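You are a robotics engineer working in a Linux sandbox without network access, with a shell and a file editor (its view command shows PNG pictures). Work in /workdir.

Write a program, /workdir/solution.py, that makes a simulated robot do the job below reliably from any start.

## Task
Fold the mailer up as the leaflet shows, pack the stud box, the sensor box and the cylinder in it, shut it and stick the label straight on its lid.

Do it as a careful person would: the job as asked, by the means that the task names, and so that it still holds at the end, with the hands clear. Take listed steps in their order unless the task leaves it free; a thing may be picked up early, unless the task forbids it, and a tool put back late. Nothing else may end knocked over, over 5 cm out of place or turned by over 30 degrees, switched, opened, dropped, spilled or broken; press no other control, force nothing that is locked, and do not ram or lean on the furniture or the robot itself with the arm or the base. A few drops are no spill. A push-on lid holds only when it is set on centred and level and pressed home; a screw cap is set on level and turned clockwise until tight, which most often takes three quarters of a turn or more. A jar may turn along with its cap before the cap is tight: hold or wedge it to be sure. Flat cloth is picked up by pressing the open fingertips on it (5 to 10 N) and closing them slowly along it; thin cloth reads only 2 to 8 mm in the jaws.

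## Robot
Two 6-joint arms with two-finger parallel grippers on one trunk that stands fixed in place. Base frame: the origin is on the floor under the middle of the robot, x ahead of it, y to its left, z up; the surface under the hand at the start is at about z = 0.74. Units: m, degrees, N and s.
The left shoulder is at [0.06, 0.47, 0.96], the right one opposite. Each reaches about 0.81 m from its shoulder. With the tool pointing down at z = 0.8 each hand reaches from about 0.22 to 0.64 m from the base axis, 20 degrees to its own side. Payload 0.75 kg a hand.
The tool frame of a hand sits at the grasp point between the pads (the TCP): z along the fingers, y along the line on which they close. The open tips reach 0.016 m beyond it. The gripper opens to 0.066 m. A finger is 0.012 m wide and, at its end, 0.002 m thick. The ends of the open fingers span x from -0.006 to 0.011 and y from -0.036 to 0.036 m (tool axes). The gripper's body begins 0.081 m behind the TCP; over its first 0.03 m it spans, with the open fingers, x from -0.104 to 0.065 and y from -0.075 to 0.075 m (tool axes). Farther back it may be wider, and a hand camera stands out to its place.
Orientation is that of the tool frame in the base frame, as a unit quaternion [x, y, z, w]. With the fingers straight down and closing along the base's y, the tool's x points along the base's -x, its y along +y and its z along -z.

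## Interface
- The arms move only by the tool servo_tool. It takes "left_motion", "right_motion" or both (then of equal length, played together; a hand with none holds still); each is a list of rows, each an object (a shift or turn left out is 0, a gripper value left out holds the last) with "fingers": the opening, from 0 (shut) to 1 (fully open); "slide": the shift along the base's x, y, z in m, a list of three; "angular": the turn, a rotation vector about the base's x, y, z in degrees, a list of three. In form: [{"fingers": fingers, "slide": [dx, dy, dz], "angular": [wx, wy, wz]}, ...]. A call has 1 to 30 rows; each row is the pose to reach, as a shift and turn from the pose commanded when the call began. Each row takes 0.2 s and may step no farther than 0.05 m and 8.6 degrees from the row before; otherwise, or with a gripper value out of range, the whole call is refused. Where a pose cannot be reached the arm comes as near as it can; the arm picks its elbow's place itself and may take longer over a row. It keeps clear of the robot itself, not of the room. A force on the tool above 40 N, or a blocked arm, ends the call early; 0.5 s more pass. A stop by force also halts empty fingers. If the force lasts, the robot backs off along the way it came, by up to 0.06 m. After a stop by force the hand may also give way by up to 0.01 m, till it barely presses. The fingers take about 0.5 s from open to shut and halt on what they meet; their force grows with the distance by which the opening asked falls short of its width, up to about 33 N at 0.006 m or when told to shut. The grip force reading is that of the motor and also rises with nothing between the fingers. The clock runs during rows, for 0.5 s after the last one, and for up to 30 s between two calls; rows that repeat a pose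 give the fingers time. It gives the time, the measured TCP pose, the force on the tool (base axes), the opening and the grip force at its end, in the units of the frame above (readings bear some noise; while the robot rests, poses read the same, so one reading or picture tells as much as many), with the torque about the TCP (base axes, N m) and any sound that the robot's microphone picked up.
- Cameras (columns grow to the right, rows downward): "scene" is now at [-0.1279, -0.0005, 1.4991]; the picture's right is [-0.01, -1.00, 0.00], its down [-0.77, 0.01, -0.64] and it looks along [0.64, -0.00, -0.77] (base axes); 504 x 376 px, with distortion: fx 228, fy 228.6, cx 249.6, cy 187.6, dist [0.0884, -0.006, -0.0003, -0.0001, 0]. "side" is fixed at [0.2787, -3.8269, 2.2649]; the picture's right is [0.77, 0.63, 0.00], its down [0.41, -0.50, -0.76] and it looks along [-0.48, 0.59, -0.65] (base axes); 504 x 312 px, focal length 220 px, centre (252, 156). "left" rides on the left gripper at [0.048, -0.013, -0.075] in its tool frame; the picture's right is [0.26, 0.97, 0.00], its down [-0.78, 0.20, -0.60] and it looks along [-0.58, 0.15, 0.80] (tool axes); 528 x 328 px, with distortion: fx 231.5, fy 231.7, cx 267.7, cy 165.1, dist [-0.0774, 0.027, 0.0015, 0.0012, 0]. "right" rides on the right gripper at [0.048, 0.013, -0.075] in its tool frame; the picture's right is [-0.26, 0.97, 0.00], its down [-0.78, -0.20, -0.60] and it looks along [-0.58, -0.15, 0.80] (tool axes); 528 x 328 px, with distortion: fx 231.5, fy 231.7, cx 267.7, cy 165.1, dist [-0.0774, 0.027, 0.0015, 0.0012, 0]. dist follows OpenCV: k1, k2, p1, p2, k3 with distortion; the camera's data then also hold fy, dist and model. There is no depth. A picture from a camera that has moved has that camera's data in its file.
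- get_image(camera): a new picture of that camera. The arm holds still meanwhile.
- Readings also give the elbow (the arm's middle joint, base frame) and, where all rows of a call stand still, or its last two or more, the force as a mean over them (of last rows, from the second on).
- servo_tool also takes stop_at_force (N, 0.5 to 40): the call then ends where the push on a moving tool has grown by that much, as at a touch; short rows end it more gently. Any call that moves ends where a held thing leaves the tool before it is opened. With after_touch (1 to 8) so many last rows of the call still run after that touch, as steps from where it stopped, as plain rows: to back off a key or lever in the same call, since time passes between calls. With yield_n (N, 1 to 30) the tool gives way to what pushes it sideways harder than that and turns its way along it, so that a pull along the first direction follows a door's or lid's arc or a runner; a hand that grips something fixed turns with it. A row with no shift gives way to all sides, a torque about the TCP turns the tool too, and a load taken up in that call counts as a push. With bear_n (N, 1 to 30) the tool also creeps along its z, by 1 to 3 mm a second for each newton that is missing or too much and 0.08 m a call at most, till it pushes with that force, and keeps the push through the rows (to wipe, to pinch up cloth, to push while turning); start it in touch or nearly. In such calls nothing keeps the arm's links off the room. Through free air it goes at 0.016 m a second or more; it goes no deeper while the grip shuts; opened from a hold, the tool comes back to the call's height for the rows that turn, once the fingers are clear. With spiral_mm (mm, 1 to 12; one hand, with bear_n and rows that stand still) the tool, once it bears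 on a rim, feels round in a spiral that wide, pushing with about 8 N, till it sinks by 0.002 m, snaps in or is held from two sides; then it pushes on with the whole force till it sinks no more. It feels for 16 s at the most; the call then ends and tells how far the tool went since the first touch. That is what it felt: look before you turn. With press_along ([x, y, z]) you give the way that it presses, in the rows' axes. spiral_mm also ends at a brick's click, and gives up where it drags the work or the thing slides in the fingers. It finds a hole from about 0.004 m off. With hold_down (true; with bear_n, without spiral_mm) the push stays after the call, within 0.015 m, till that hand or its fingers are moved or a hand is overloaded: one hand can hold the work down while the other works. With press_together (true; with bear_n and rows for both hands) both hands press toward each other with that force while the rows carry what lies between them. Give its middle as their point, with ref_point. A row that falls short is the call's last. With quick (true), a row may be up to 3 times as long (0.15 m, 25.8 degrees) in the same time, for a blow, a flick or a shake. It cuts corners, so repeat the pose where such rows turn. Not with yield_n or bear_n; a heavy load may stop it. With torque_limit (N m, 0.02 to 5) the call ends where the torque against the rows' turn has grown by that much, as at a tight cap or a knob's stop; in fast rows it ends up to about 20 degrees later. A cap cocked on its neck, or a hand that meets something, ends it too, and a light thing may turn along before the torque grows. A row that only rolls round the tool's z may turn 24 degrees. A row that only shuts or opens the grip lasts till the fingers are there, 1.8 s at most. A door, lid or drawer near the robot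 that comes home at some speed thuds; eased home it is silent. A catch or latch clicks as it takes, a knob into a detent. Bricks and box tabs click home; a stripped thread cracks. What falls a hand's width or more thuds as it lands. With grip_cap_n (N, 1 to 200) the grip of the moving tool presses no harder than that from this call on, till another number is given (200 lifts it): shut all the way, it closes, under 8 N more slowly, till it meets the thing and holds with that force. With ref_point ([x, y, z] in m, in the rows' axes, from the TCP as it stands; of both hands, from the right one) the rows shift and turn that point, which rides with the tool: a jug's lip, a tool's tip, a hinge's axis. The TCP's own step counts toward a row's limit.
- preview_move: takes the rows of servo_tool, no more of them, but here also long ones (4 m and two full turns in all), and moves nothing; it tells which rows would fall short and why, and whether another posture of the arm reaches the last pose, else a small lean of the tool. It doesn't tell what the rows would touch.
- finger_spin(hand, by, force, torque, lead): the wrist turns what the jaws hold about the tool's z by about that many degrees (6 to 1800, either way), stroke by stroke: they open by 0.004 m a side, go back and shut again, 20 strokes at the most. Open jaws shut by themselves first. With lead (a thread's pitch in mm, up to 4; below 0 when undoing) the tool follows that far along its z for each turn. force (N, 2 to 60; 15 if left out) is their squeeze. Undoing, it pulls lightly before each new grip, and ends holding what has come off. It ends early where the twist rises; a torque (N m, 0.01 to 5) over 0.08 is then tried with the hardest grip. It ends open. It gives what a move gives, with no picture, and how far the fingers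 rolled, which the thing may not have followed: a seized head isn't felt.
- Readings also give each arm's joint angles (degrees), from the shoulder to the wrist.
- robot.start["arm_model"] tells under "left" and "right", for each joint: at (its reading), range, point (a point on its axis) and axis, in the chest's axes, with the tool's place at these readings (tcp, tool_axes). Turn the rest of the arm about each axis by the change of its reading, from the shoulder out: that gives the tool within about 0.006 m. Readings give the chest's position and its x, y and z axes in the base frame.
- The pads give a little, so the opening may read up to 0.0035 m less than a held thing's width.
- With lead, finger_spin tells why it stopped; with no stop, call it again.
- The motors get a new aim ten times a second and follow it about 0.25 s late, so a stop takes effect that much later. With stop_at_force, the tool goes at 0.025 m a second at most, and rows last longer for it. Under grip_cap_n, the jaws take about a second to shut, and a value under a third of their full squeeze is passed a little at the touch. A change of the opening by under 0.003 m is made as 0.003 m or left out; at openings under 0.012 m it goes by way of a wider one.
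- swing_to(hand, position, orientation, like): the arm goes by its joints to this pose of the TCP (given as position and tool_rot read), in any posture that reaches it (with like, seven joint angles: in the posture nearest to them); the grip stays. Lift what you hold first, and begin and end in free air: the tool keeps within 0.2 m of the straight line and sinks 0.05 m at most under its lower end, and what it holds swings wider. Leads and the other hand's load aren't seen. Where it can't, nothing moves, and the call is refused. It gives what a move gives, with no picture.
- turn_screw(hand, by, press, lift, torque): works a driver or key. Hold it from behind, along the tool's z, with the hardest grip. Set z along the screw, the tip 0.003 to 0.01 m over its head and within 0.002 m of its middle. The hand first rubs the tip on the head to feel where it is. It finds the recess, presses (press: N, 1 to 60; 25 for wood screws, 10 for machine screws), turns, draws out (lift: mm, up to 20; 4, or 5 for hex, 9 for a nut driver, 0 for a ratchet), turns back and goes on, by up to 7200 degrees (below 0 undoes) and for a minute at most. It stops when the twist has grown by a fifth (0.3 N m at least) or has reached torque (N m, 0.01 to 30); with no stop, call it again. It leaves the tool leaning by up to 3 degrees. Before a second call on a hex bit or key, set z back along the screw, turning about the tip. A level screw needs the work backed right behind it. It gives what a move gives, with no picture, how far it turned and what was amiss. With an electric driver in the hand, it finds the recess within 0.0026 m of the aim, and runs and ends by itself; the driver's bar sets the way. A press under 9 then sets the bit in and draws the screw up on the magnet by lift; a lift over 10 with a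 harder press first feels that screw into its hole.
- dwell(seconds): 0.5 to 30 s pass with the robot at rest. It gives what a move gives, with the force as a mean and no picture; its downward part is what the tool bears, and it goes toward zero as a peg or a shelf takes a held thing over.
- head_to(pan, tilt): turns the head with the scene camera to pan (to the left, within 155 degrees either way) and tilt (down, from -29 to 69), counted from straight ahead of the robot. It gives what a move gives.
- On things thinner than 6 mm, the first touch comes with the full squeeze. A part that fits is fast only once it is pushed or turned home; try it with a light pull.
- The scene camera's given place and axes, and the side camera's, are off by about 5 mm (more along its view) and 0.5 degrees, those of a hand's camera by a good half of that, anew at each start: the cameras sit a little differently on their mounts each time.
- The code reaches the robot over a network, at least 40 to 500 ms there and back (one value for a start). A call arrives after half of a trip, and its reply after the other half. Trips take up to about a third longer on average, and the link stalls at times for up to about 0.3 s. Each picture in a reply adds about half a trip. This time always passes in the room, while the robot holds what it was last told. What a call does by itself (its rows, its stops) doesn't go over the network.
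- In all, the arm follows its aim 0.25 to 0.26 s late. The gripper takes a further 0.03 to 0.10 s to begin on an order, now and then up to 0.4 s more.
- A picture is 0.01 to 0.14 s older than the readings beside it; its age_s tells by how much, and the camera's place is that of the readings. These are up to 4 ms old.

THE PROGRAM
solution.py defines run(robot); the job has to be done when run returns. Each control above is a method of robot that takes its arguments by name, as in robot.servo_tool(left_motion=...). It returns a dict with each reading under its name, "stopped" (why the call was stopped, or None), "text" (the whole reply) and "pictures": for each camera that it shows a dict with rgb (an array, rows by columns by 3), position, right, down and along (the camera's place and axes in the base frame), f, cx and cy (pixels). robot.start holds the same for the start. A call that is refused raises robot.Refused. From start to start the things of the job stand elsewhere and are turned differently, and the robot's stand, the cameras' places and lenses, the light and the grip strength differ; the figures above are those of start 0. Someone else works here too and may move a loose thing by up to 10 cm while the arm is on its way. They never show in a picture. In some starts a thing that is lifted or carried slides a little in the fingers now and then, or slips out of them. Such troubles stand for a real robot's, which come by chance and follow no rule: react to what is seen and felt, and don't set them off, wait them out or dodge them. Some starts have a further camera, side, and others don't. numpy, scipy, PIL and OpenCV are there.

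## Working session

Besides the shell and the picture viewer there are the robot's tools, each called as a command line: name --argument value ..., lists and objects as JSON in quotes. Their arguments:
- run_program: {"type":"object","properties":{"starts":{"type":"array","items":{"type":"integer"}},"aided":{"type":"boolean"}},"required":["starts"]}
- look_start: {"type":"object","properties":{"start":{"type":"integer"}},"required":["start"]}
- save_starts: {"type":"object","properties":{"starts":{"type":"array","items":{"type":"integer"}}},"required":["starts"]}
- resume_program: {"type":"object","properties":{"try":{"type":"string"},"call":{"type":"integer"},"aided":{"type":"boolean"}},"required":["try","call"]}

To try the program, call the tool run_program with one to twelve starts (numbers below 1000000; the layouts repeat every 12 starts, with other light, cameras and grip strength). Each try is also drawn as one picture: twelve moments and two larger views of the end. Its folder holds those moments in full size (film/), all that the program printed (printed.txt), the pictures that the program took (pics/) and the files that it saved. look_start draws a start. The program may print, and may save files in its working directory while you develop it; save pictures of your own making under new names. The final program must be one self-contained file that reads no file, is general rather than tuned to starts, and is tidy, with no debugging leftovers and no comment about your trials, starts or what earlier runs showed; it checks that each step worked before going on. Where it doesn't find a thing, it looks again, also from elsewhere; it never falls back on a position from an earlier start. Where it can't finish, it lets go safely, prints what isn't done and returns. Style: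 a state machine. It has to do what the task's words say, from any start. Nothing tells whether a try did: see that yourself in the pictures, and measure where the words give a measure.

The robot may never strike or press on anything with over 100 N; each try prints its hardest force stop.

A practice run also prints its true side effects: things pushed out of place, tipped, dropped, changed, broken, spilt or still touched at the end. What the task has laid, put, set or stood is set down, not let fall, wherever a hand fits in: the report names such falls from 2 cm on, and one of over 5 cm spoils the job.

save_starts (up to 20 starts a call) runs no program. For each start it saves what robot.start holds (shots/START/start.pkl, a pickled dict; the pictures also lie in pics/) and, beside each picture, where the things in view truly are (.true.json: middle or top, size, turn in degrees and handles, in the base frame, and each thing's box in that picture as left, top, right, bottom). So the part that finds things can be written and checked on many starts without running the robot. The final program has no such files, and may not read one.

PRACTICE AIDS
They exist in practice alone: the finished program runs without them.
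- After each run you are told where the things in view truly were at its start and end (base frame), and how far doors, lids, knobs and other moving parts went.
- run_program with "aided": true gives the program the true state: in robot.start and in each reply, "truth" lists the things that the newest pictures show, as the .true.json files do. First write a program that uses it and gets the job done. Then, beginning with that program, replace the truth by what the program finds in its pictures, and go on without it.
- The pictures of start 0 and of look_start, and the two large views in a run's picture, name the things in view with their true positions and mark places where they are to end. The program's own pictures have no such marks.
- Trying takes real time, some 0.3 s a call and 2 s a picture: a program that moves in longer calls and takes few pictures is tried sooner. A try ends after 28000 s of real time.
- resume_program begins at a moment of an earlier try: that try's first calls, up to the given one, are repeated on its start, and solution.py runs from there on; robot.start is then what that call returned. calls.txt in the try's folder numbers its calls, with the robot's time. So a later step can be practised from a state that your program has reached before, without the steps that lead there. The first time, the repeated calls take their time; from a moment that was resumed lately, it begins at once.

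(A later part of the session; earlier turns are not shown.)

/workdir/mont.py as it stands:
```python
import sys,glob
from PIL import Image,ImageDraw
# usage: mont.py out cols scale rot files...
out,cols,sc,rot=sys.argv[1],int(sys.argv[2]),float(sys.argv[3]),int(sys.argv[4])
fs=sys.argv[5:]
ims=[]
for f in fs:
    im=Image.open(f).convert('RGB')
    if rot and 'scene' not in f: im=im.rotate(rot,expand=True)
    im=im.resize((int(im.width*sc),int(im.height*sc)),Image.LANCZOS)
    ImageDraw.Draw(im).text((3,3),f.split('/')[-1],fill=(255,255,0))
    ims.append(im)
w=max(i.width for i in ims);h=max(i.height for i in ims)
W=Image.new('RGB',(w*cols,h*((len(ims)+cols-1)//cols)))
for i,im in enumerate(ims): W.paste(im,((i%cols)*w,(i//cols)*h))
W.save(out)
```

View /workdir/pics/m.png

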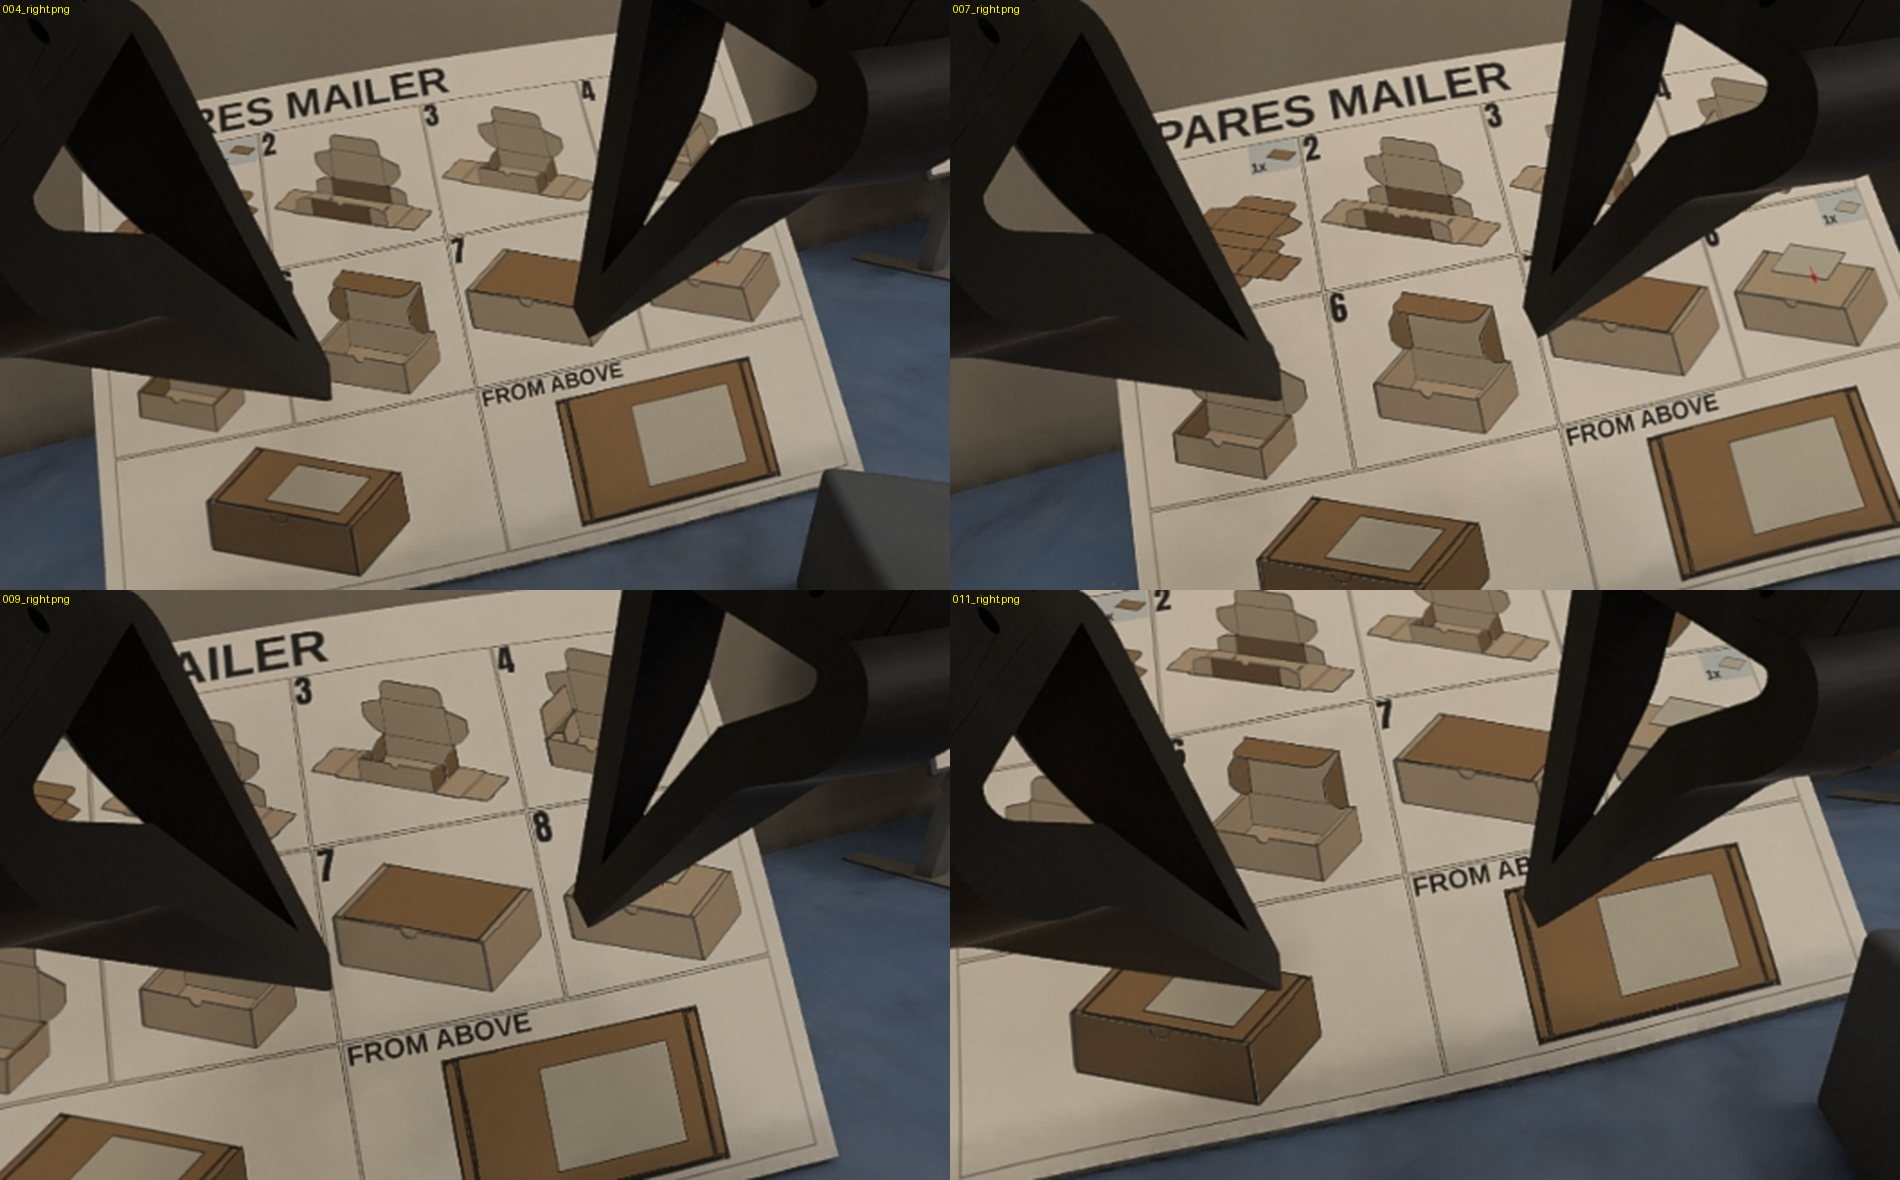

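```bash
cd /workdir; P=runs/002_start0/pics; python3 mont.py pics/m.png 2 1.6 180 $P/002_right.png $P/014_right.png $P/016_right.png $P/018_left.png
```

```text
(no output)
```

View /workdir/pics/m.png

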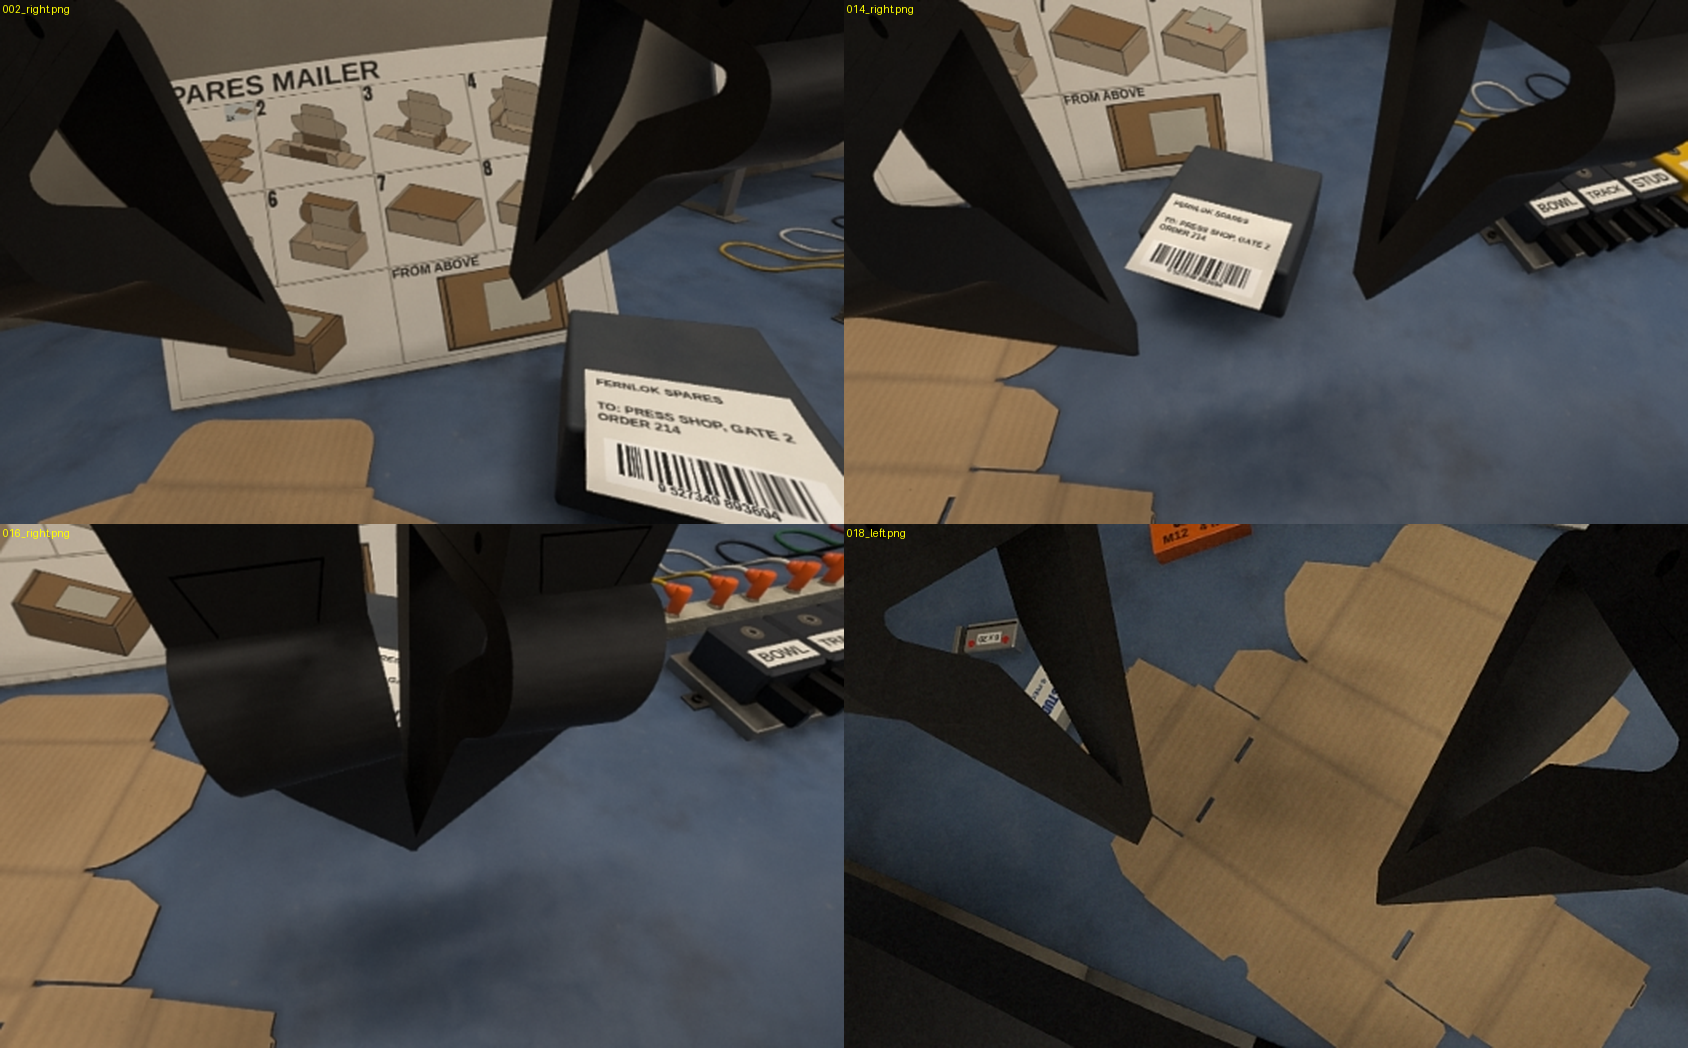

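```bash
mkdir -p /workdir/dev; cd /workdir; cat > dev/kin.py <<'E'
import numpy as np, pickle, cv2
from scipy.spatial.transform import Rotation as Rot
np.set_printoptions(precision=2,suppress=True,linewidth=200)
DOWN=np.diag([-1.,1,-1])
def rot(ax,deg): return Rot.from_euler(ax,deg,degrees=True).as_matrix()
def rv(v): return cv2.Rodrigues(np.asarray(v,float))[0]
def logR(R): return Rot.from_matrix(R).as_rotvec()
class Kin:
    def __init__(s,start,h):
        m=start['arm_model'][h]; use=[0,1,3,4,5,6]
        C=np.array(start['chest axes']).T; c=np.array(start['chest position'])
        C=np.eye(3); c=np.array([0,0,0.96])
        s.at=np.radians(np.array(m['at'])[use]); s.pt=np.array(m['point'])[use]@C.T+c
        s.ax=np.array(m['axis'])[use]@C.T; s.ax/=np.linalg.norm(s.ax,axis=1)[:,None]
        s.tcp=C@np.array(m['tcp'])+c; s.R=Rot.from_matrix(C@np.array(m['tool_axes']).T).as_matrix()
        s.rng=np.radians(np.array(m['range'])[use])
    def fk(s,q,jac=False):
        R=np.eye(3);t=np.zeros(3);A=[];P=[]
        for i in range(6):
            A.append(R@s.ax[i]);P.append(R@s.pt[i]+t)
            Ri=rv(s.ax[i]*(q[i]-s.at[i])); t=t+R@(s.pt[i]-Ri@s.pt[i]); R=R@Ri
        p=R@s.tcp+t; Rt=R@s.R
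        if not jac: return p,Rt
        A=np.array(A);P=np.array(P)
        return p,Rt,np.vstack([np.cross(A,p-P).T,A.T])
    def ik(s,p,R,q):
        q=np.array(q)
        for _ in range(40):
            p0,R0,J=s.fk(q,True); e=np.r_[p-p0,logR(R@R0.T)]
            if np.abs(e).max()<1e-6: break
            d=np.linalg.solve(J.T@J+1e-6*np.eye(6),J.T@e); q=q+d*min(1,0.3/np.abs(d).max())
        return q
def qof(r,h): return np.radians(np.array(r[h+'_joint angles'])[[0,1,3,4,5,6]])
def pose(r,h): return np.array(r[h+'_position']),Rot.from_quat(r[h+'_tool_rot']).as_matrix()
E
cat dev/kin.py > solution.py; cat >> solution.py <<'E'
def run(robot):
    rng=np.random.default_rng(1)
    cmd={h:list(pose(robot.start,h)) for h in('left','right')}
    log=[]
    def go(h,p,R,f=None):
        p=np.array(p);p0,R0=cmd[h]
        v=np.degrees(logR(R@R0.T))
        n=int(max(np.linalg.norm(p-p0)/0.03,np.linalg.norm(v)/7))+1
        rows=[{'slide':list((p-p0)*i/n),'angular':list(v*i/n)} for i in range(1,n+1)]
        if f is not None: rows[0]['fingers']=f
        rows+=[rows[-1]]*2
        r=robot.servo_tool(**{h+'_motion':rows})
        cmd[h]=[p,R]
        if r['stopped']: print(r['text'])
        log.append((h,p,R,r))
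        return r
    def pic(c):
        r=robot.get_image(camera=c); log.append(('pic',c,None,r))
    m=[t for t in robot.start['truth'] if t['name']=='mailer'][0]
    c=np.array(m['centre']);Rm=rot('z',m['yaw']+90)
    go('left',[0.25,0.45,1.0],DOWN); go('right',[0.25,-0.42,1.0],DOWN); pic('scene')
    for h,sg in(('left',1),('right',-1)):
        for (x,y,z,yaw,pitch,roll) in [(0,0,.2,0,30,0),(0,0.03,.14,-30,20,0),(0,0.1,.12,-60,0,0),(0,0.15,.12,-90,0,0),(0,0.15,.08,-90,-30,0),(0,0.05,.06,-90,0,0),(0,0,0.15,-90,25,0),(0.1,0.1,.1,-130,0,0),(0.15,0.03,.1,-170,0,0),(0.1,0.0,.12,-90,0,0),(-0.05,0.0,.08,0,0,0),(-0.05,0.0,.08,0,0,25),(0.05,0.0,.1,0,0,-20),(0.0,0.05,.1,40,10,0)]:
            R=Rm@rot('z',sg*yaw)@rot('y',pitch)@rot('x',sg*roll)@DOWN
            go(h,c+Rm@np.array([x,sg*y,z]),R); pic(h)
        go(h,[0.33,sg*0.15,0.9],rot('z',-sg*45)@DOWN)
        for k in range(30):
            p,R=cmd[h]
            s=[0.002,0.005,0.01,0.03][k%4]
            go(h,np.clip(p+rng.normal(size=3)*s,[0.25,-1,0.87],[0.5,1,1]),rv(rng.normal(size=3)*s*2)@R)
        go(h,[0.25,sg*0.43,1.0],DOWN)
    pickle.dump((robot.start,log),open('log.pkl','wb'))
E
```

```text
(no output)
```

run_program --starts '[0,2,11]' --aided true

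```text
start 0: the program ran to its end; ended at 194 s after 123 calls; force stops 0; side effects: none; picture: runs/003_start0/film.png
truly, at the start (base frame, m): mailer middle [0.329, 0.059, 0.741], turned -108.0 degrees; stud box middle [0.405, 0.331, 0.749], turned 165.0 degrees; mailer inside top [0.333, 0.058, 0.743], turned -108.0 degrees; sensor box middle [0.588, 0.24, 0.748], turned -63.0 degrees; cylinder middle [0.439, 0.439, 0.748], turned 104.0 degrees; label middle [0.444, -0.253, 0.815], turned -125.0 degrees; mailer back wall middle [0.413, 0.032, 0.741], turned to -0.0 degrees (shut 90.0, open 0.0); mailer right back ear middle [0.374, -0.082, 0.741], turned to 0.0 degrees (shut 90.0, open 0.0); mailer right outer wall middle [0.289, -0.064, 0.741], turned to -0.0 degrees (shut 90.0, open 0.0); mailer left inner wall middle [0.391, 0.249, 0.741], turned to 0.0 degrees (shut 90.0, open 0.0); mailer left wall top middle [0.38, 0.216, 0.741], turned to 0.0 degrees (shut 90.0, open 0.0); mailer right wall top middle [0.278, -0.098, 0.741], turned to 0.0 degrees (shut 90.0, open 0.0); mailer left outer wall middle [0.369, 0.183, 0.741], turned to -0.0 degrees (shut 90.0, open 0.0); mailer lid middle [0.495, 0.005, 0.741], turned to -0.0 degrees (shut 90.0, open 0.0); mailer front wall middle [0.246, 0.086, 0.741], turned to 0.0 degrees (shut 90.0, open 0.0); mailer left front ear middle [0.284, 0.2, 0.741], turned to -0.0 degrees (shut 90.0, open 0.0)
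truly, at the end (base frame, m): mailer middle [0.329, 0.059, 0.741], turned -108.0 degrees; stud box middle [0.405, 0.331, 0.749], turned 165.0 degrees; mailer inside top [0.333, 0.058, 0.743], turned -108.0 degrees; sensor box middle [0.588, 0.24, 0.748], turned -63.0 degrees; cylinder middle [0.439, 0.439, 0.748], turned 104.0 degrees; label middle [0.444, -0.253, 0.815], turned -125.0 degrees; mailer left inner wall middle [0.391, 0.249, 0.741], turned to 0.0 degrees (shut 90.0, open 0.0); mailer left front ear middle [0.284, 0.2, 0.741], turned to -0.0 degrees (shut 90.0, open 0.0); mailer left wall top middle [0.38, 0.216, 0.741], turned to 0.0 degrees (shut 90.0, open 0.0); orange sensor plug middle [0.531, -0.573, 0.765], turned -90.0 degrees; label feeder middle [0.48, -0.279, 0.777], turned -125.0 degrees; mailer left outer wall middle [0.369, 0.183, 0.741], turned to -0.0 degrees (shut 90.0, open 0.0); orange sensor plug middle [0.531, -0.627, 0.765], turned -90.0 degrees; orange sensor plug middle [0.531, -0.673, 0.765], turned -90.0 degrees; mailer right inner wall middle [0.267, -0.13, 0.741], turned to 0.0 degrees (shut 90.0, open 0.0); mailer front wall middle [0.246, 0.086, 0.741], turned to 0.0 degrees (shut 90.0, open 0.0)
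truly, parts that move: mailer back wall turns from 90 (shut) to 0 (open) degrees: -0 at the start, -0 to -0 on the way, -0 at the end; mailer right back ear turns from 90 (shut) to 0 (open) degrees: 0 at the start, 0 to 0 on the way, 0 at the end; mailer right outer wall turns from 90 (shut) to 0 (open) degrees: -0 at the start, -0 to -0 on the way, -0 at the end; mailer left inner wall turns from 90 (shut) to 0 (open) degrees: 0 at the start, 0 to 0 on the way, 0 at the end; mailer left wall top turns from 90 (shut) to 0 (open) degrees: 0 at the start, 0 to 0 on the way, 0 at the end; mailer right wall top turns from 90 (shut) to 0 (open) degrees: 0 at the start, 0 to 0 on the way, 0 at the end; mailer left outer wall turns from 90 (shut) to 0 (open) degrees: -0 at the start, -0 to -0 on the way, -0 at the end; mailer lid turns from 90 (shut) to 0 (open) degrees: -0 at the start, -0 to -0 on the way, -0 at the end

start 2: the program ran to its end; ended at 223 s after 123 calls; force stops 0; side effects: none; picture: runs/003_start2/film.png
truly, at the start (base frame, m): mailer middle [0.291, 0.009, 0.741], turned -95.0 degrees; stud box middle [0.233, 0.347, 0.749], turned -79.0 degrees; mailer inside top [0.295, 0.008, 0.743], turned -95.0 degrees; sensor box middle [0.373, 0.317, 0.748], turned -90.0 degrees; cylinder middle [0.52, 0.319, 0.748], turned 50.0 degrees; label middle [0.449, -0.286, 0.815], turned -99.0 degrees; mailer back wall middle [0.379, 0.0, 0.741], turned to -0.0 degrees (shut 90.0, open 0.0); mailer right outer wall middle [0.279, -0.121, 0.741], turned to -0.0 degrees (shut 90.0, open 0.0); mailer front wall middle [0.204, 0.017, 0.741], turned to 0.0 degrees (shut 90.0, open 0.0); mailer right back ear middle [0.366, -0.119, 0.741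], turned to 0.0 degrees (shut 90.0, open 0.0); mailer right wall top middle [0.276, -0.155, 0.741], turned to 0.0 degrees (shut 90.0, open 0.0); mailer right inner wall middle [0.272, -0.189, 0.741], turned to 0.0 degrees (shut 90.0, open 0.0); mailer left outer wall middle [0.303, 0.138, 0.741], turned to -0.0 degrees (shut 90.0, open 0.0); mailer lid middle [0.465, -0.008, 0.741], turned to -0.0 degrees (shut 90.0, open 0.0); mailer left back ear middle [0.389, 0.12, 0.741], turned to 0.0 degrees (shut 90.0, open 0.0); mailer left front ear middle [0.216, 0.136, 0.741], turned to -0.0 degrees (shut 90.0, open 0.0)
truly, at the end (base frame, m): mailer middle [0.291, 0.009, 0.741], turned -95.0 degrees; stud box middle [0.233, 0.347, 0.749], turned -79.0 degrees; mailer inside top [0.295, 0.008, 0.743], turned -95.0 degrees; sensor box middle [0.373, 0.317, 0.748], turned -90.0 degrees; cylinder middle [0.52, 0.319, 0.748], turned 50.0 degrees; label middle [0.449, -0.286, 0.815], turned -99.0 degrees; mailer left inner wall middle [0.31, 0.207, 0.741], turned to 0.0 degrees (shut 90.0, open 0.0); mailer right inner wall middle [0.272, -0.189, 0.741], turned to 0.0 degrees (shut 90.0, open 0.0); label feeder middle [0.493, -0.294, 0.777], turned -99.0 degrees; mailer left wall top middle [0.307, 0.173, 0.741], turned to 0.0 degrees (shut 90.0, open 0.0); mailer right wall top middle [0.276, -0.155, 0.741], turned to 0.0 degrees (shut 90.0, open 0.0); orange sensor plug middle [0.531, -0.573, 0.765], turned -90.0 degrees; mailer left front ear middle [0.216, 0.136, 0.741], turned to -0.0 degrees (shut 90.0, open 0.0); mailer left outer wall middle [0.303, 0.138, 0.741], turned to -0.0 degrees (shut 90.0, open 0.0); orange sensor plug middle [0.531, -0.627, 0.765], turned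 -90.0 degrees; mailer right outer wall middle [0.279, -0.121, 0.741], turned to -0.0 degrees (shut 90.0, open 0.0)
truly, parts that move: mailer back wall turns from 90 (shut) to 0 (open) degrees: -0 at the start, -0 to -0 on the way, -0 at the end; mailer right outer wall turns from 90 (shut) to 0 (open) degrees: -0 at the start, -0 to -0 on the way, -0 at the end; mailer front wall turns from 90 (shut) to 0 (open) degrees: 0 at the start, 0 to 0 on the way, 0 at the end; mailer right back ear turns from 90 (shut) to 0 (open) degrees: 0 at the start, 0 to 0 on the way, 0 at the end; mailer right wall top turns from 90 (shut) to 0 (open) degrees: 0 at the start, 0 to 0 on the way, 0 at the end; mailer right inner wall turns from 90 (shut) to 0 (open) degrees: 0 at the start, 0 to 0 on the way, 0 at the end; mailer left outer wall turns from 90 (shut) to 0 (open) degrees: -0 at the start, -0 to -0 on the way, -0 at the end; mailer lid turns from 90 (shut) to 0 (open) degrees: -0 at the start, -0 to -0 on the way, -0 at the end

start 11: the program ran to its end; ended at 164 s after 123 calls; force stops 0; side effects: none; picture: runs/003_start11/film.png
truly, at the start (base frame, m): mailer middle [0.307, 0.045, 0.741], turned -88.0 degrees; stud box middle [0.276, 0.355, 0.749], turned -68.0 degrees; mailer inside top [0.311, 0.045, 0.743], turned -88.0 degrees; sensor box middle [0.373, 0.356, 0.748], turned -68.0 degrees; cylinder middle [0.478, 0.301, 0.748], turned -88.0 degrees; label middle [0.282, -0.276, 0.815], turned -82.0 degrees; mailer left inner wall middle [0.302, 0.244, 0.741], turned to 0.0 degrees (shut 90.0, open 0.0); mailer right outer wall middle [0.311, -0.085, 0.741], turned to -0.0 degrees (shut 90.0, open 0.0); mailer left lid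 wing middle [0.479, 0.16, 0.741], turned to 0.0 degrees (shut 90.0, open 0.0); mailer right front ear middle [0.224, -0.078, 0.741], turned to -0.0 degrees (shut 90.0, open 0.0); mailer left back ear middle [0.391, 0.167, 0.741], turned to 0.0 degrees (shut 90.0, open 0.0); mailer right wall top middle [0.312, -0.12, 0.741], turned to 0.0 degrees (shut 90.0, open 0.0); mailer left wall top middle [0.303, 0.209, 0.741], turned to 0.0 degrees (shut 90.0, open 0.0); mailer front wall middle [0.22, 0.042, 0.741], turned to 0.0 degrees (shut 90.0, open 0.0); mailer right back ear middle [0.397, -0.073, 0.741], turned to 0.0 degrees (shut 90.0, open 0.0); mailer right inner wall middle [0.313, -0.154, 0.741], turned to 0.0 degrees (shut 90.0, open 0.0)
truly, at the end (base frame, m): mailer middle [0.307, 0.045, 0.741], turned -88.0 degrees; stud box middle [0.276, 0.355, 0.749], turned -68.0 degrees; mailer inside top [0.311, 0.045, 0.743], turned -88.0 degrees; sensor box middle [0.373, 0.356, 0.748], turned -68.0 degrees; cylinder middle [0.478, 0.301, 0.748], turned -88.0 degrees; label middle [0.282, -0.276, 0.815], turned -82.0 degrees; label feeder middle [0.327, -0.27, 0.777], turned -82.0 degrees; mailer left inner wall middle [0.302, 0.244, 0.741], turned to 0.0 degrees (shut 90.0, open 0.0); mailer left wall top middle [0.303, 0.209, 0.741], turned to 0.0 degrees (shut 90.0, open 0.0); mailer left outer wall middle [0.304, 0.175, 0.741], turned to -0.0 degrees (shut 90.0, open 0.0); mailer left front ear middle [0.217, 0.162, 0.741], turned to -0.0 degrees (shut 90.0, open 0.0); orange sensor plug middle [0.531, -0.573, 0.765], turned -90.0 degrees; mailer left back ear middle [0.391, 0.167, 0.741], turned to 0.0 degrees (shut 90.0, open 0.0); orange sensor plug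 middle [0.531, -0.627, 0.765], turned -90.0 degrees; orange sensor plug middle [0.531, -0.673, 0.765], turned -90.0 degrees; mailer right inner wall middle [0.313, -0.154, 0.741], turned to 0.0 degrees (shut 90.0, open 0.0)
truly, parts that move: mailer left inner wall turns from 90 (shut) to 0 (open) degrees: 0 at the start, 0 to 0 on the way, 0 at the end; mailer right outer wall turns from 90 (shut) to 0 (open) degrees: -0 at the start, -0 to -0 on the way, -0 at the end; mailer left lid wing turns from 90 (shut) to 0 (open) degrees: 0 at the start, 0 to 0 on the way, 0 at the end; mailer right front ear turns from 90 (shut) to 0 (open) degrees: -0 at the start, -0 to -0 on the way, -0 at the end; mailer left back ear turns from 90 (shut) to 0 (open) degrees: 0 at the start, 0 to 0 on the way, 0 at the end; mailer right wall top turns from 90 (shut) to 0 (open) degrees: 0 at the start, 0 to 0 on the way, 0 at the end; mailer left wall top turns from 90 (shut) to 0 (open) degrees: 0 at the start, 0 to 0 on the way, 0 at the end; mailer front wall turns from 90 (shut) to 0 (open) degrees: 0 at the start, 0 to 0 on the way, 0 at the end
```

```bash
cd /workdir; ls runs/003_start0; cat > /tmp/a.py <<'E'
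import sys; sys.path.insert(0,'dev')
from kin import *
for s in (0,2,11):
    st,log=pickle.load(open(f'runs/003_start{s}/log.pkl','rb'))
    for h in('left','right'):
        K=Kin(st,h); E=[];prev=None
        for hh,p,R,r in log:
            if hh!=h: continue
            q=qof(r,h); pm,Rm=pose(r,h); pf,Rf=K.fk(q)
            qm=K.ik(pm,Rm,q); qc=K.ik(p,R,q)
            J=K.fk(qm,True)[2]
            tau=J.T@np.r_[r[h+'_contact_force'],r[h+'_ft_torque']]
            if prev is not None:
                E.append(np.r_[np.degrees(qc-qm),np.degrees(qm-prev),tau,(pf-pm)*1000,np.degrees(logR(Rf@Rm.T))])
            prev=qm
        E=np.array(E)
        print(s,h,'fk err',np.abs(E[:,18:]).max(0))
        for j in range(6):
            up=E[:,6+j]>0.3;dn=E[:,6+j]<-0.3
            k=np.polyfit(np.radians(E[:,j]),E[:,12+j],1)
            print('   j',j,'up %.2f sd %.2f  dn %.2f sd %.2f  kp %.1f off %.2f res %.2f'%(E[up,j].mean(),E[up,j].std(),E[dn,j].mean(),E[dn,j].std(),k[0],k[1],np.std(E[:,12+j]-np.polyval(k,np.radians(E[:,j])))))
        if s==0 and h=='left': print(E[:28,:12])
E
python3 /tmp/a.py
```

```text
calls.txt
film
film.png
log.pkl
pics
printed.txt
solution.py
0 left fk err [0.73 0.59 0.7  0.11 0.11 0.14]
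   j 0 up 0.29 sd 0.21  dn 0.28 sd 0.27  kp -16.0 off 0.04 res 0.29
   j 1 up 1.49 sd 0.96  dn -0.80 sd 0.66  kp 3.7 off 0.08 res 0.53
   j 2 up -0.91 sd 0.84  dn -2.49 sd 1.16  kp -38.4 off -1.07 res 1.30
   j 3 up -0.25 sd 0.32  dn -0.52 sd 0.49  kp 1.8 off 0.02 res 0.13
   j 4 up 0.89 sd 0.80  dn -0.16 sd 0.93  kp 19.1 off -0.18 res 0.94
   j 5 up -0.56 sd 0.65  dn -0.55 sd 0.76  kp -0.5 off -0.00 res 0.02
[[ -0.07   2.98  -5.78   0.55   3.44   0.39  44.89  80.28 -89.26  16.73  33.29  31.39]
 [  0.19  -1.63  -0.39  -0.8    0.17  -0.01   2.44  -4.09  19.66 -14.58 -17.94 -31.89]
 [  0.36  -1.45  -0.05  -1.06  -0.36   1.05  -6.89 -19.68  35.81  -1.57 -36.06 -37.66]
 [  0.31  -1.7    0.63  -1.14  -1.66   0.89  -6.04  -3.22   5.06   0.05  -0.99 -35.92]
 [  0.25   0.1    0.38   0.03  -1.57   0.1  -13.73   2.15   9.85  40.73 -10.19 -42.79]
 [  0.25   0.6   -1.29  -1.38   0.07   0.88  25.35   9.28 -18.3  -40.49   5.12  54.36]
 [  0.62   0.38  -0.56  -1.08  -0.18   0.73  11.37  11.03 -35.82 -17.59  42.66  12.53]
 [  0.2   -0.46   0.84  -0.47  -2.44   0.3  -21.99  -2.34  10.74  16.67 -24.88 -62.64]
 [  0.39   4.36  -4.42  -0.2    0.7   -1.1    4.05  24.85 -52.52  -0.25  24.95 -34.38]
 [  0.43  -1.45  -1.68  -0.75   0.1   -0.54   4.95 -12.94  30.43   0.54 -13.76  84.44]
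 [  0.09  -0.95  -1.     0.22   0.21  -1.36  10.57 -22.46  48.57  -0.89 -27.39 101.02]
 [ -0.09   1.71  -2.93   0.07   1.51  -1.17   7.09   9.56 -16.88 -15.85  25.13  11.61]
 [  0.33  -0.04  -2.35  -0.35   0.81  -0.65 -21.13  -4.34   5.22  37.83 -26.88 -37.25]
 [ -0.09  -0.91  -1.24   0.67   0.78  -1.57   1.36  -3.85   5.56 -12.05   9.93  48.27]
 [  0.34  -0.41  -1.12  -0.71   0.31  -0.91   1.53 -14.95  10.73  -9.02   0.26 -60.96]
 [ -0.04  -0.6   -1.03  -0.32   0.32  -1.1   -0.    -0.06   0.15  -0.    -0.09  -0.26]
 [  0.11  -0.63  -1.    -0.43   0.45  -0.85  -0.08  -0.71   0.71   0.    -0.     0.17]
 [  0.43  -0.43  -1.22  -0.52   0.46  -0.82   0.8   -0.07   1.04  -0.36  -0.41   0.96]
 [  0.59  -0.59  -0.91  -0.28   0.41  -0.31   1.04  -0.13   0.23   4.36   1.76   2.17]
 [  0.35  -0.62  -0.83  -0.1    0.27  -0.7    1.12  -0.02   0.08  -0.02  -0.08   1.23]
 [  0.37   1.08  -1.52  -0.54   0.39  -0.57  -0.52   0.95  -3.    -0.09   2.06   0.13]
 [  0.47   1.4   -2.26  -0.48   0.65  -0.79   2.34   0.84  -1.52  -1.27  -0.01   2.41]
 [  0.52   1.53  -2.63  -0.57   1.11  -0.37   2.31   4.24  -6.07  -0.01   1.92   0.34]
 [  0.11   1.33  -2.08  -0.16   0.76  -1.08   0.06  -0.03  -0.29  -0.17   0.29   0.14]
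 [  0.32   1.34  -1.98  -0.4    0.55  -1.08  -0.04   0.64  -2.15  -0.4    1.19   0.27]
 [ -0.03   1.02  -1.35   0.     0.23  -1.53  -0.28   0.11   1.73   0.55  -2.7   -1.21]
 [  0.06   1.64  -1.79  -0.44   0.67  -1.05  -3.73   0.55   2.97   3.27  -0.51  -6.37]
 [  0.21   1.28  -1.46  -0.6    0.66  -0.8   -0.01   0.04   0.12  -0.06   0.02  -0.35]]
0 right fk err [0.48 0.61 0.5  0.16 0.12 0.12]
   j 0 up 4.20 sd 4.68  dn 7.70 sd 4.93  kp 0.3 off -0.09 res 0.26
   j 1 up 6.95 sd 4.97  dn 9.21 sd 2.87  kp -0.9 off 0.32 res 0.42
   j 2 up -18.96 sd 6.38  dn -14.68 sd 9.11  kp 1.2 off 0.04 res 1.33
   j 3 up -17.15 sd 16.97  dn -14.43 sd 12.87  kp 0.0 off 0.02 res 0.08
   j 4 up 11.67 sd 5.17  dn 14.30 sd 5.80  kp -2.2 off 0.32 res 0.83
   j 5 up 20.37 sd 16.29  dn 20.44 sd 16.54  kp 0.0 off -0.00 res 0.02
2 left fk err [0.71 0.59 0.75 0.2  0.16 0.1 ]
   j 0 up 0.33 sd 0.23  dn 0.13 sd 0.16  kp -6.3 off -0.06 res 0.27
   j 1 up 0.35 sd 0.82  dn -1.48 sd 0.79  kp 7.0 off 0.26 res 0.57
   j 2 up 0.01 sd 0.59  dn -0.65 sd 1.28  kp -35.7 off -0.15 res 1.57
   j 3 up -0.35 sd 0.46  dn -0.46 sd 0.53  kp 0.2 off -0.02 res 0.11
   j 4 up 0.09 sd 0.95  dn -0.43 sd 0.87  kp 5.1 off 0.00 res 1.12
   j 5 up 0.36 sd 0.48  dn 0.19 sd 0.43  kp 0.6 off 0.00 res 0.02
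2 right fk err [0.58 0.65 0.6  0.19 0.14 0.16]
   j 0 up 0.82 sd 1.00  dn 1.06 sd 0.77  kp 0.6 off 0.01 res 0.27
   j 1 up 1.07 sd 2.48  dn 0.27 sd 1.23  kp 9.9 off -0.06 res 0.34
   j 2 up -3.61 sd 2.39  dn -3.72 sd 4.22  kp -5.8 off -0.94 res 1.34
   j 3 up -1.95 sd 2.80  dn -1.06 sd 2.77  kp 0.2 off 0.03 res 0.09
   j 4 up 4.25 sd 3.60  dn 4.32 sd 3.22  kp 1.4 off -0.45 res 0.84
   j 5 up 2.02 sd 2.61  dn 2.46 sd 2.81  kp -0.0 off -0.00 res 0.03
11 left fk err [0.59 0.75 0.54 0.16 0.12 0.16]
   j 0 up 0.32 sd 0.29  dn 0.03 sd 0.34  kp -12.4 off -0.03 res 0.30
   j 1 up 0.74 sd 0.55  dn -0.95 sd 0.74  kp -0.5 off 0.12 res 0.43
   j 2 up -0.24 sd 0.52  dn -0.92 sd 0.78  kp -49.0 off -0.56 res 1.27
   j 3 up 0.04 sd 0.72  dn -0.15 sd 0.62  kp -3.1 off -0.03 res 0.13
   j 4 up 0.22 sd 0.78  dn -0.14 sd 0.70  kp 9.6 off -0.11 res 0.92
   j 5 up 0.18 sd 0.59  dn -0.01 sd 0.60  kp 0.8 off -0.00 res 0.02
11 right fk err [0.73 0.47 0.63 0.16 0.19 0.15]
   j 0 up 2.91 sd 2.30  dn 5.44 sd 3.34  kp 0.8 off -0.10 res 0.24
   j 1 up 8.17 sd 5.14  dn 8.85 sd 2.72  kp 0.5 off -0.01 res 0.35
   j 2 up -14.17 sd 6.67  dn -10.76 sd 8.84  kp 1.8 off -0.14 res 1.30
   j 3 up -4.18 sd 2.98  dn -1.07 sd 2.90  kp 0.1 off 0.02 res 0.09
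   j 4 up 4.92 sd 5.01  dn 6.75 sd 4.41  kp -3.5 off 0.02 res 0.81
   j 5 up 1.91 sd 3.87  dn 5.20 sd 4.22  kp 0.0 off -0.01 res 0.02
```

```bash
cd /workdir; cat > /tmp/a.py <<'E'
import sys; sys.path.insert(0,'dev')
from kin import *
np.set_printoptions(precision=1)
for s,h,n in ((11,'left',34),(11,'right',17)):
    st,log=pickle.load(open(f'runs/003_start{s}/log.pkl','rb'))
    K=Kin(st,h); pp=pose(st,h)[0];t=0;k=0
    for hh,p,R,r in log:
        dt=r['time_s']-t;t=r['time_s']
        if hh!=h: continue
        q=qof(r,h); pm,Rm=pose(r,h)
        print(np.round((p-pp)*1000).astype(int),'err',(pm-p)*1000,np.degrees(logR(Rm@R.T)),'q',np.round(np.degrees(q)).astype(int),'F',np.array(r[h+'_contact_force']),'%.1f'%dt,[l for l in r['text'].split('\n') if not l.startswith(('left_','right_','chest','head','time')) and 'allow' not in l])
        pp=p;k+=1
        if k>=n: break
E
python3 /tmp/a.py
```

```text
[-208   67   28] err [ 1.5 -3.9  3.2] [-0.1 -0.1  0. ] q [  7 -31 130   0  81   7] F [3.  0.9 0.6] 2.6 []Traceback (most recent call last):
  File "/tmp/a.py", line 8, in <module>
    dt=r['time_s']-t;t=r['time_s']
       ~^^^^^^^^^^
KeyError: 'time_s'
```

```bash
cd /workdir; sed -i "s/        dt=r\['time_s'\]-t;t=r\['time_s'\]/        if hh=='pic': continue\n        dt=r['time_s']-t;t=r['time_s']/" /tmp/a.py; python3 /tmp/a.py
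```

```text
[-208   67   28] err [ 1.5 -3.9  3.2] [-0.1 -0.1  0. ] q [  7 -31 130   0  81   7] F [3.  0.9 0.6] 2.6 []
[  57 -405  -59] err [ 2.6  2.6 -0.6] [ 0.6 -0.9  0.1] q [ 50  42  53  23 103  54] F [-4.3  6.4 -1.3] 3.9 []
[ -1  30 -60] err [  0.3   4.2 -14.9] [1.6 0.9 0.3] q [54 41 67  8 92 25] F [ 4.5 -5.4 -1.1] 2.1 []
[ -2  70 -20] err [-3.7  4.1 -6.8] [ 0.8  0.9 -0.2] q [ 53  20 105   0  57  -5] F [ 2.7 -4.9 -1. ] 2.4 []
[-2 50  0] err [-2.2  3.  -4.5] [ 0.2  1.4 -0.1] q [ 48  14 114   1  54 -41] F [ 2.7 -4.3 -1.3] 2.1 []
[  0   0 -40] err [ 0.6 -0.7  8.1] [-0.9  0.2 -0.3] q [  36   12  132   58   29 -102] F [1.1 0.4 2.4] 2.1 []
[   3 -100  -20] err [0.3 5.3 2.8] [-0.7  0.8  0.3] q [ 56  31  96   1  52 -33] F [-2.7  3.7  1. ] 2.1 []
[  2 -50  90] err [-0.2  2.1  0.9] [-0.5  0.6  0.3] q [ 64  50  47 -10 106 -25] F [-3.5  8.3 -0.5] 2.0 []
[ 96 103 -50] err [-3.8  2.9 -9.6] [1.2 2.8 0.1] q [ 43  33  86   1  63 -86] F [ 2.5 -4.5 -2.2] 2.5 []
[ 52 -68   0] err [-1.8  2.9 -1.7] [0.8 2.  0.5] q [  44   50   54    1   79 -124] F [-6.5  5.7 -0.3] 2.3 []
[-49 -32  20] err [ -0.9   4.6 -19.2] [1.1 2.1 0. ] q [ 50  47  58   1  77 -38] F [ 6.7 -6.5 -1.1] 3.5 []
[-150   -5  -40] err [ -2.    6.1 -11.7] [ 1.8 -0.1  0.1] q [65 34 89 -1 58 68] F [ 2.7 -4.8 -1.8] 3.7 []
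[0 0 0] err [-0.   3.1  2. ] [ 0.3 -0.6 -0.3] q [69 49 62 -9 93 72] F [-1.6  6.3  0.7] 2.0 []
[100   3  20] err [ -4.1   3.6 -14.1] [2.  0.4 0.1] q [51 32 91 16 44 43] F [ 4.3 -5.1 -1.3] 2.5 []
[-52  48   0] err [ -0.9   5.3 -11.5] [2.2 0.2 0.2] q [53 29 95 10 58 89] F [ 1.8 -2.3 -1.5] 2.5 []
[25 55 59] err [-1.7  1.4 -8.2] [0.6 0.8 0.1] q [50 19 98  0 64  5] F [ 2.8 -4.2 -0.7] 3.8 []
[1 2 1] err [-3.1  1.4 -8.4] [ 0.8  1.  -0.1] q [50 18 98  1 64  4] F [ 1.9 -4.2 -0.9] 1.1 []
[-3  3  2] err [-0.9  0.3 -7.1] [ 0.4  0.8 -0.1] q [49 18 99  1 65  4] F [ 3.5 -3.6 -0.4] 1.2 []
[-7 -2 -5] err [-1.   1.7 -6.7] [0.5 0.8 0.1] q [ 50  18 100   0  64   6] F [ 3.6 -2.6 -1.3] 1.2 []
[-23  -8   0] err [ 0.8  3.4 -6.5] [0.7 0.5 0.3] q [ 52  17 100   4  66   8] F [ 3.6 -2.1 -0.8] 1.2 []
[-5 -4  0] err [ 2.3  4.1 -6.2] [0.9 0.5 0.2] q [ 52  17 100   4  66   9] F [ 2.8 -3.1 -1.2] 1.2 []
[11 -6 -2] err [-1.8  2.8  3.4] [-0.4 -0.   0. ] q [52 18 97  4 68  9] F [-2.5  3.2 -0.1] 1.2 []
[ -5 -16   2] err [0.5 6.  1.8] [-0.2  0.   0.3] q [54 19 96  3 68 11] F [-2.   3.8 -0.2] 1.2 []
[ -2 -28  -3] err [0.9 4.2 0.9] [-0.5 -0.1  0. ] q [56 24 89  3 70 12] F [-3.3  4.6 -0.2] 1.1 []
[1 2 1] err [-0.2  2.4  0.4] [-0.3 -0.3  0.2] q [56 24 89  3 70 12] F [-2.1  3.3  0. ] 1.2 []
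[ 4 -5  5] err [-0.   2.9  1.8] [-0.3 -0.1  0.1] q [57 24 87  2 71 12] F [-2.3  5.2 -0.3] 1.2 []
[  1   3 -10] err [-0.8  0.5  2.3] [-0.1 -0.3  0.1] q [56 24 89  3 68 11] F [ 1.2 -2.1  0.7] 1.2 []
[  7  23 -20] err [-1.9 -0.3  6.7] [-0.6 -0.6  0.1] q [53 25 92  6 68  5] F [ 0.3 -0.5  1.5] 1.4 []
[-2  2  1] err [-1.6  0.2  4.2] [-0.6 -0.1  0.4] q [53 25 92  6 68  5] F [ 1.  -1.9  1.3] 1.2 []
[-1 -2  4] err [-2.   3.   0.1] [-0.1  0.3  0.1] q [53 25 92  5 68  5] F [-1.9  2.2 -0.7] 1.2 []
[ 9  7 -4] err [-2.4  0.6  4.3] [-0.4 -0.4  0.1] q [52 25 92  5 68  4] F [-0.8 -1.2  1.2] 1.2 []
[26  8  0] err [-2.7  3.   1.8] [-0.3 -0.1  0.2] q [48 28 87  7 73 -9] F [-3.5  3.9  0.2] 1.5 []
[0 0 0] err [-1.9  2.6  2. ] [-0.4  0.   0. ] q [48 29 87  7 73 -9] F [-3.2  4.2  0.2] 1.1 []
[-1  3  6] err [-1.2  1.3 -4.1] [-0.   0.5  0.5] q [48 29 87  7 74 -9] F [ 2.7 -2.5  0. ] 1.2 []
[ -37 -380  -57] err [3.  0.8 7.9] [ 0.8  0.1 -0.1] q [ 14 -30 128   1  82  14] F [4.3 0.6 0.3] 3.6 []
[ 57 465 -59] err [ -3.3 -39.7   5.7] [ 0.2 -2.8 -1. ] q [ 55  61  16  25 118  63] F [-3.1 -4.5  0.4] 3.7 ['right hand out of reach, approached as far as the arm can: row 15 (row 15: the arm is stretched; short by 0.008 m and 1.0 degrees)']
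[  1 -30 -60] err [ -6.3 -41.3  -9.3] [ 0.1 -0.4 -0.8] q [58 50 49  9 99 27] F [ 6.1  9.3 -0.6] 2.1 []
[  2 -70 -20] err [ -8.5 -40.6  -3. ] [ 1.1  1.1 -0.4] q [56 26 94  2 60 -6] F [ 3.5  6.2 -1.4] 2.3 []
[  2 -50   0] err [ -8.3 -39.8   1. ] [ 1.3  2.6 -0.5] q [ 52  20 103   3  58 -42] F [ 3.   3.5 -1.1] 2.1 []
[  0   0 -40] err [ -6.9 -37.   11.2] [2.6 1.9 0.6] q [ 41  17 123  55  32 -97] F [1.6 0.9 1.2] 2.2 []
[ -3 100 -20] err [ -6.2 -42.2   9.7] [ 2.5  2.1 -0.1] q [ 59  37  84   4  58 -35] F [-3.7 -5.5  1. ] 2.1 []
[-2 50 90] err [ -5.8 -45.8   1.2] [ 4.1  1.8 -0.8] q [ 66  65  17  -8 118 -29] F [-2.3 -5.2  0.1] 1.7 ['right hand out of reach, approached as far as the arm can: row 4 (row 4: the arm is stretched; short by 0.007 m and 2.0 degrees)']
[103 -96 -50] err [-11.7 -45.  -15.1] [ 0.7  6.1 -0.4] q [ 46  41  73   5  70 -88] F [ 4.8  5.4 -1.9] 2.5 []
[48 72  0] err [-12.3 -51.8  -0.7] [-1.3  5.8 -4.1] q [  47   70   14    4  101 -120] F [-1.5 -1.8  0.6] 2.0 ['right hand out of reach, approached as far as the arm can: row 6 (row 6: joint 2 at its end (1 is at the shoulder); short by 0.008 m and 3.0 degrees)']
[-51  28  20] err [-11.9 -54.  -19.9] [ 2.5  2.9 -3.5] q [ 53  53  47   4  80 -36] F [ 6.8  8.2 -0.8] 3.6 []
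[-150   -5  -40] err [-12.  -54.7 -13.6] [-1.2 -3.9 -3.1] q [70 39 81 -5 60 73] F [ 3.1  5.7 -1.5] 3.7 []
[0 0 0] err [-11.2 -52.3   2.2] [ 0.6 -5.8 -1.3] q [ 73  55  51 -12  96  74] F [-3.2 -8.9  0.6] 1.9 []
[100   3  20] err [-14.2 -53.2 -15.3] [-1.1 -2.  -5. ] q [56 36 84 12 43 51] F [ 3.6  6.  -2. ] 2.5 []
[-48 -52   0] err [-11.7 -52.4 -11.3] [-4.5 -3.2 -3.4] q [58 34 86  5 61 97] F [ 3.3  4.5 -2.8] 2.6 []
[  21 -145   59] err [-10.7 -49.1  -4.6] [ 2.8 -1.4 -3.4] q [ 46   9 112   1  56   4] F [ 3.6  4.1 -1.3] 3.5 []
[ 1  0 -2] err [-11.8 -49.1  -3.2] [ 2.6 -1.4 -3.7] q [ 46   9 112   2  56   4] F [ 1.8  3.7 -0.5] 1.2 []
```

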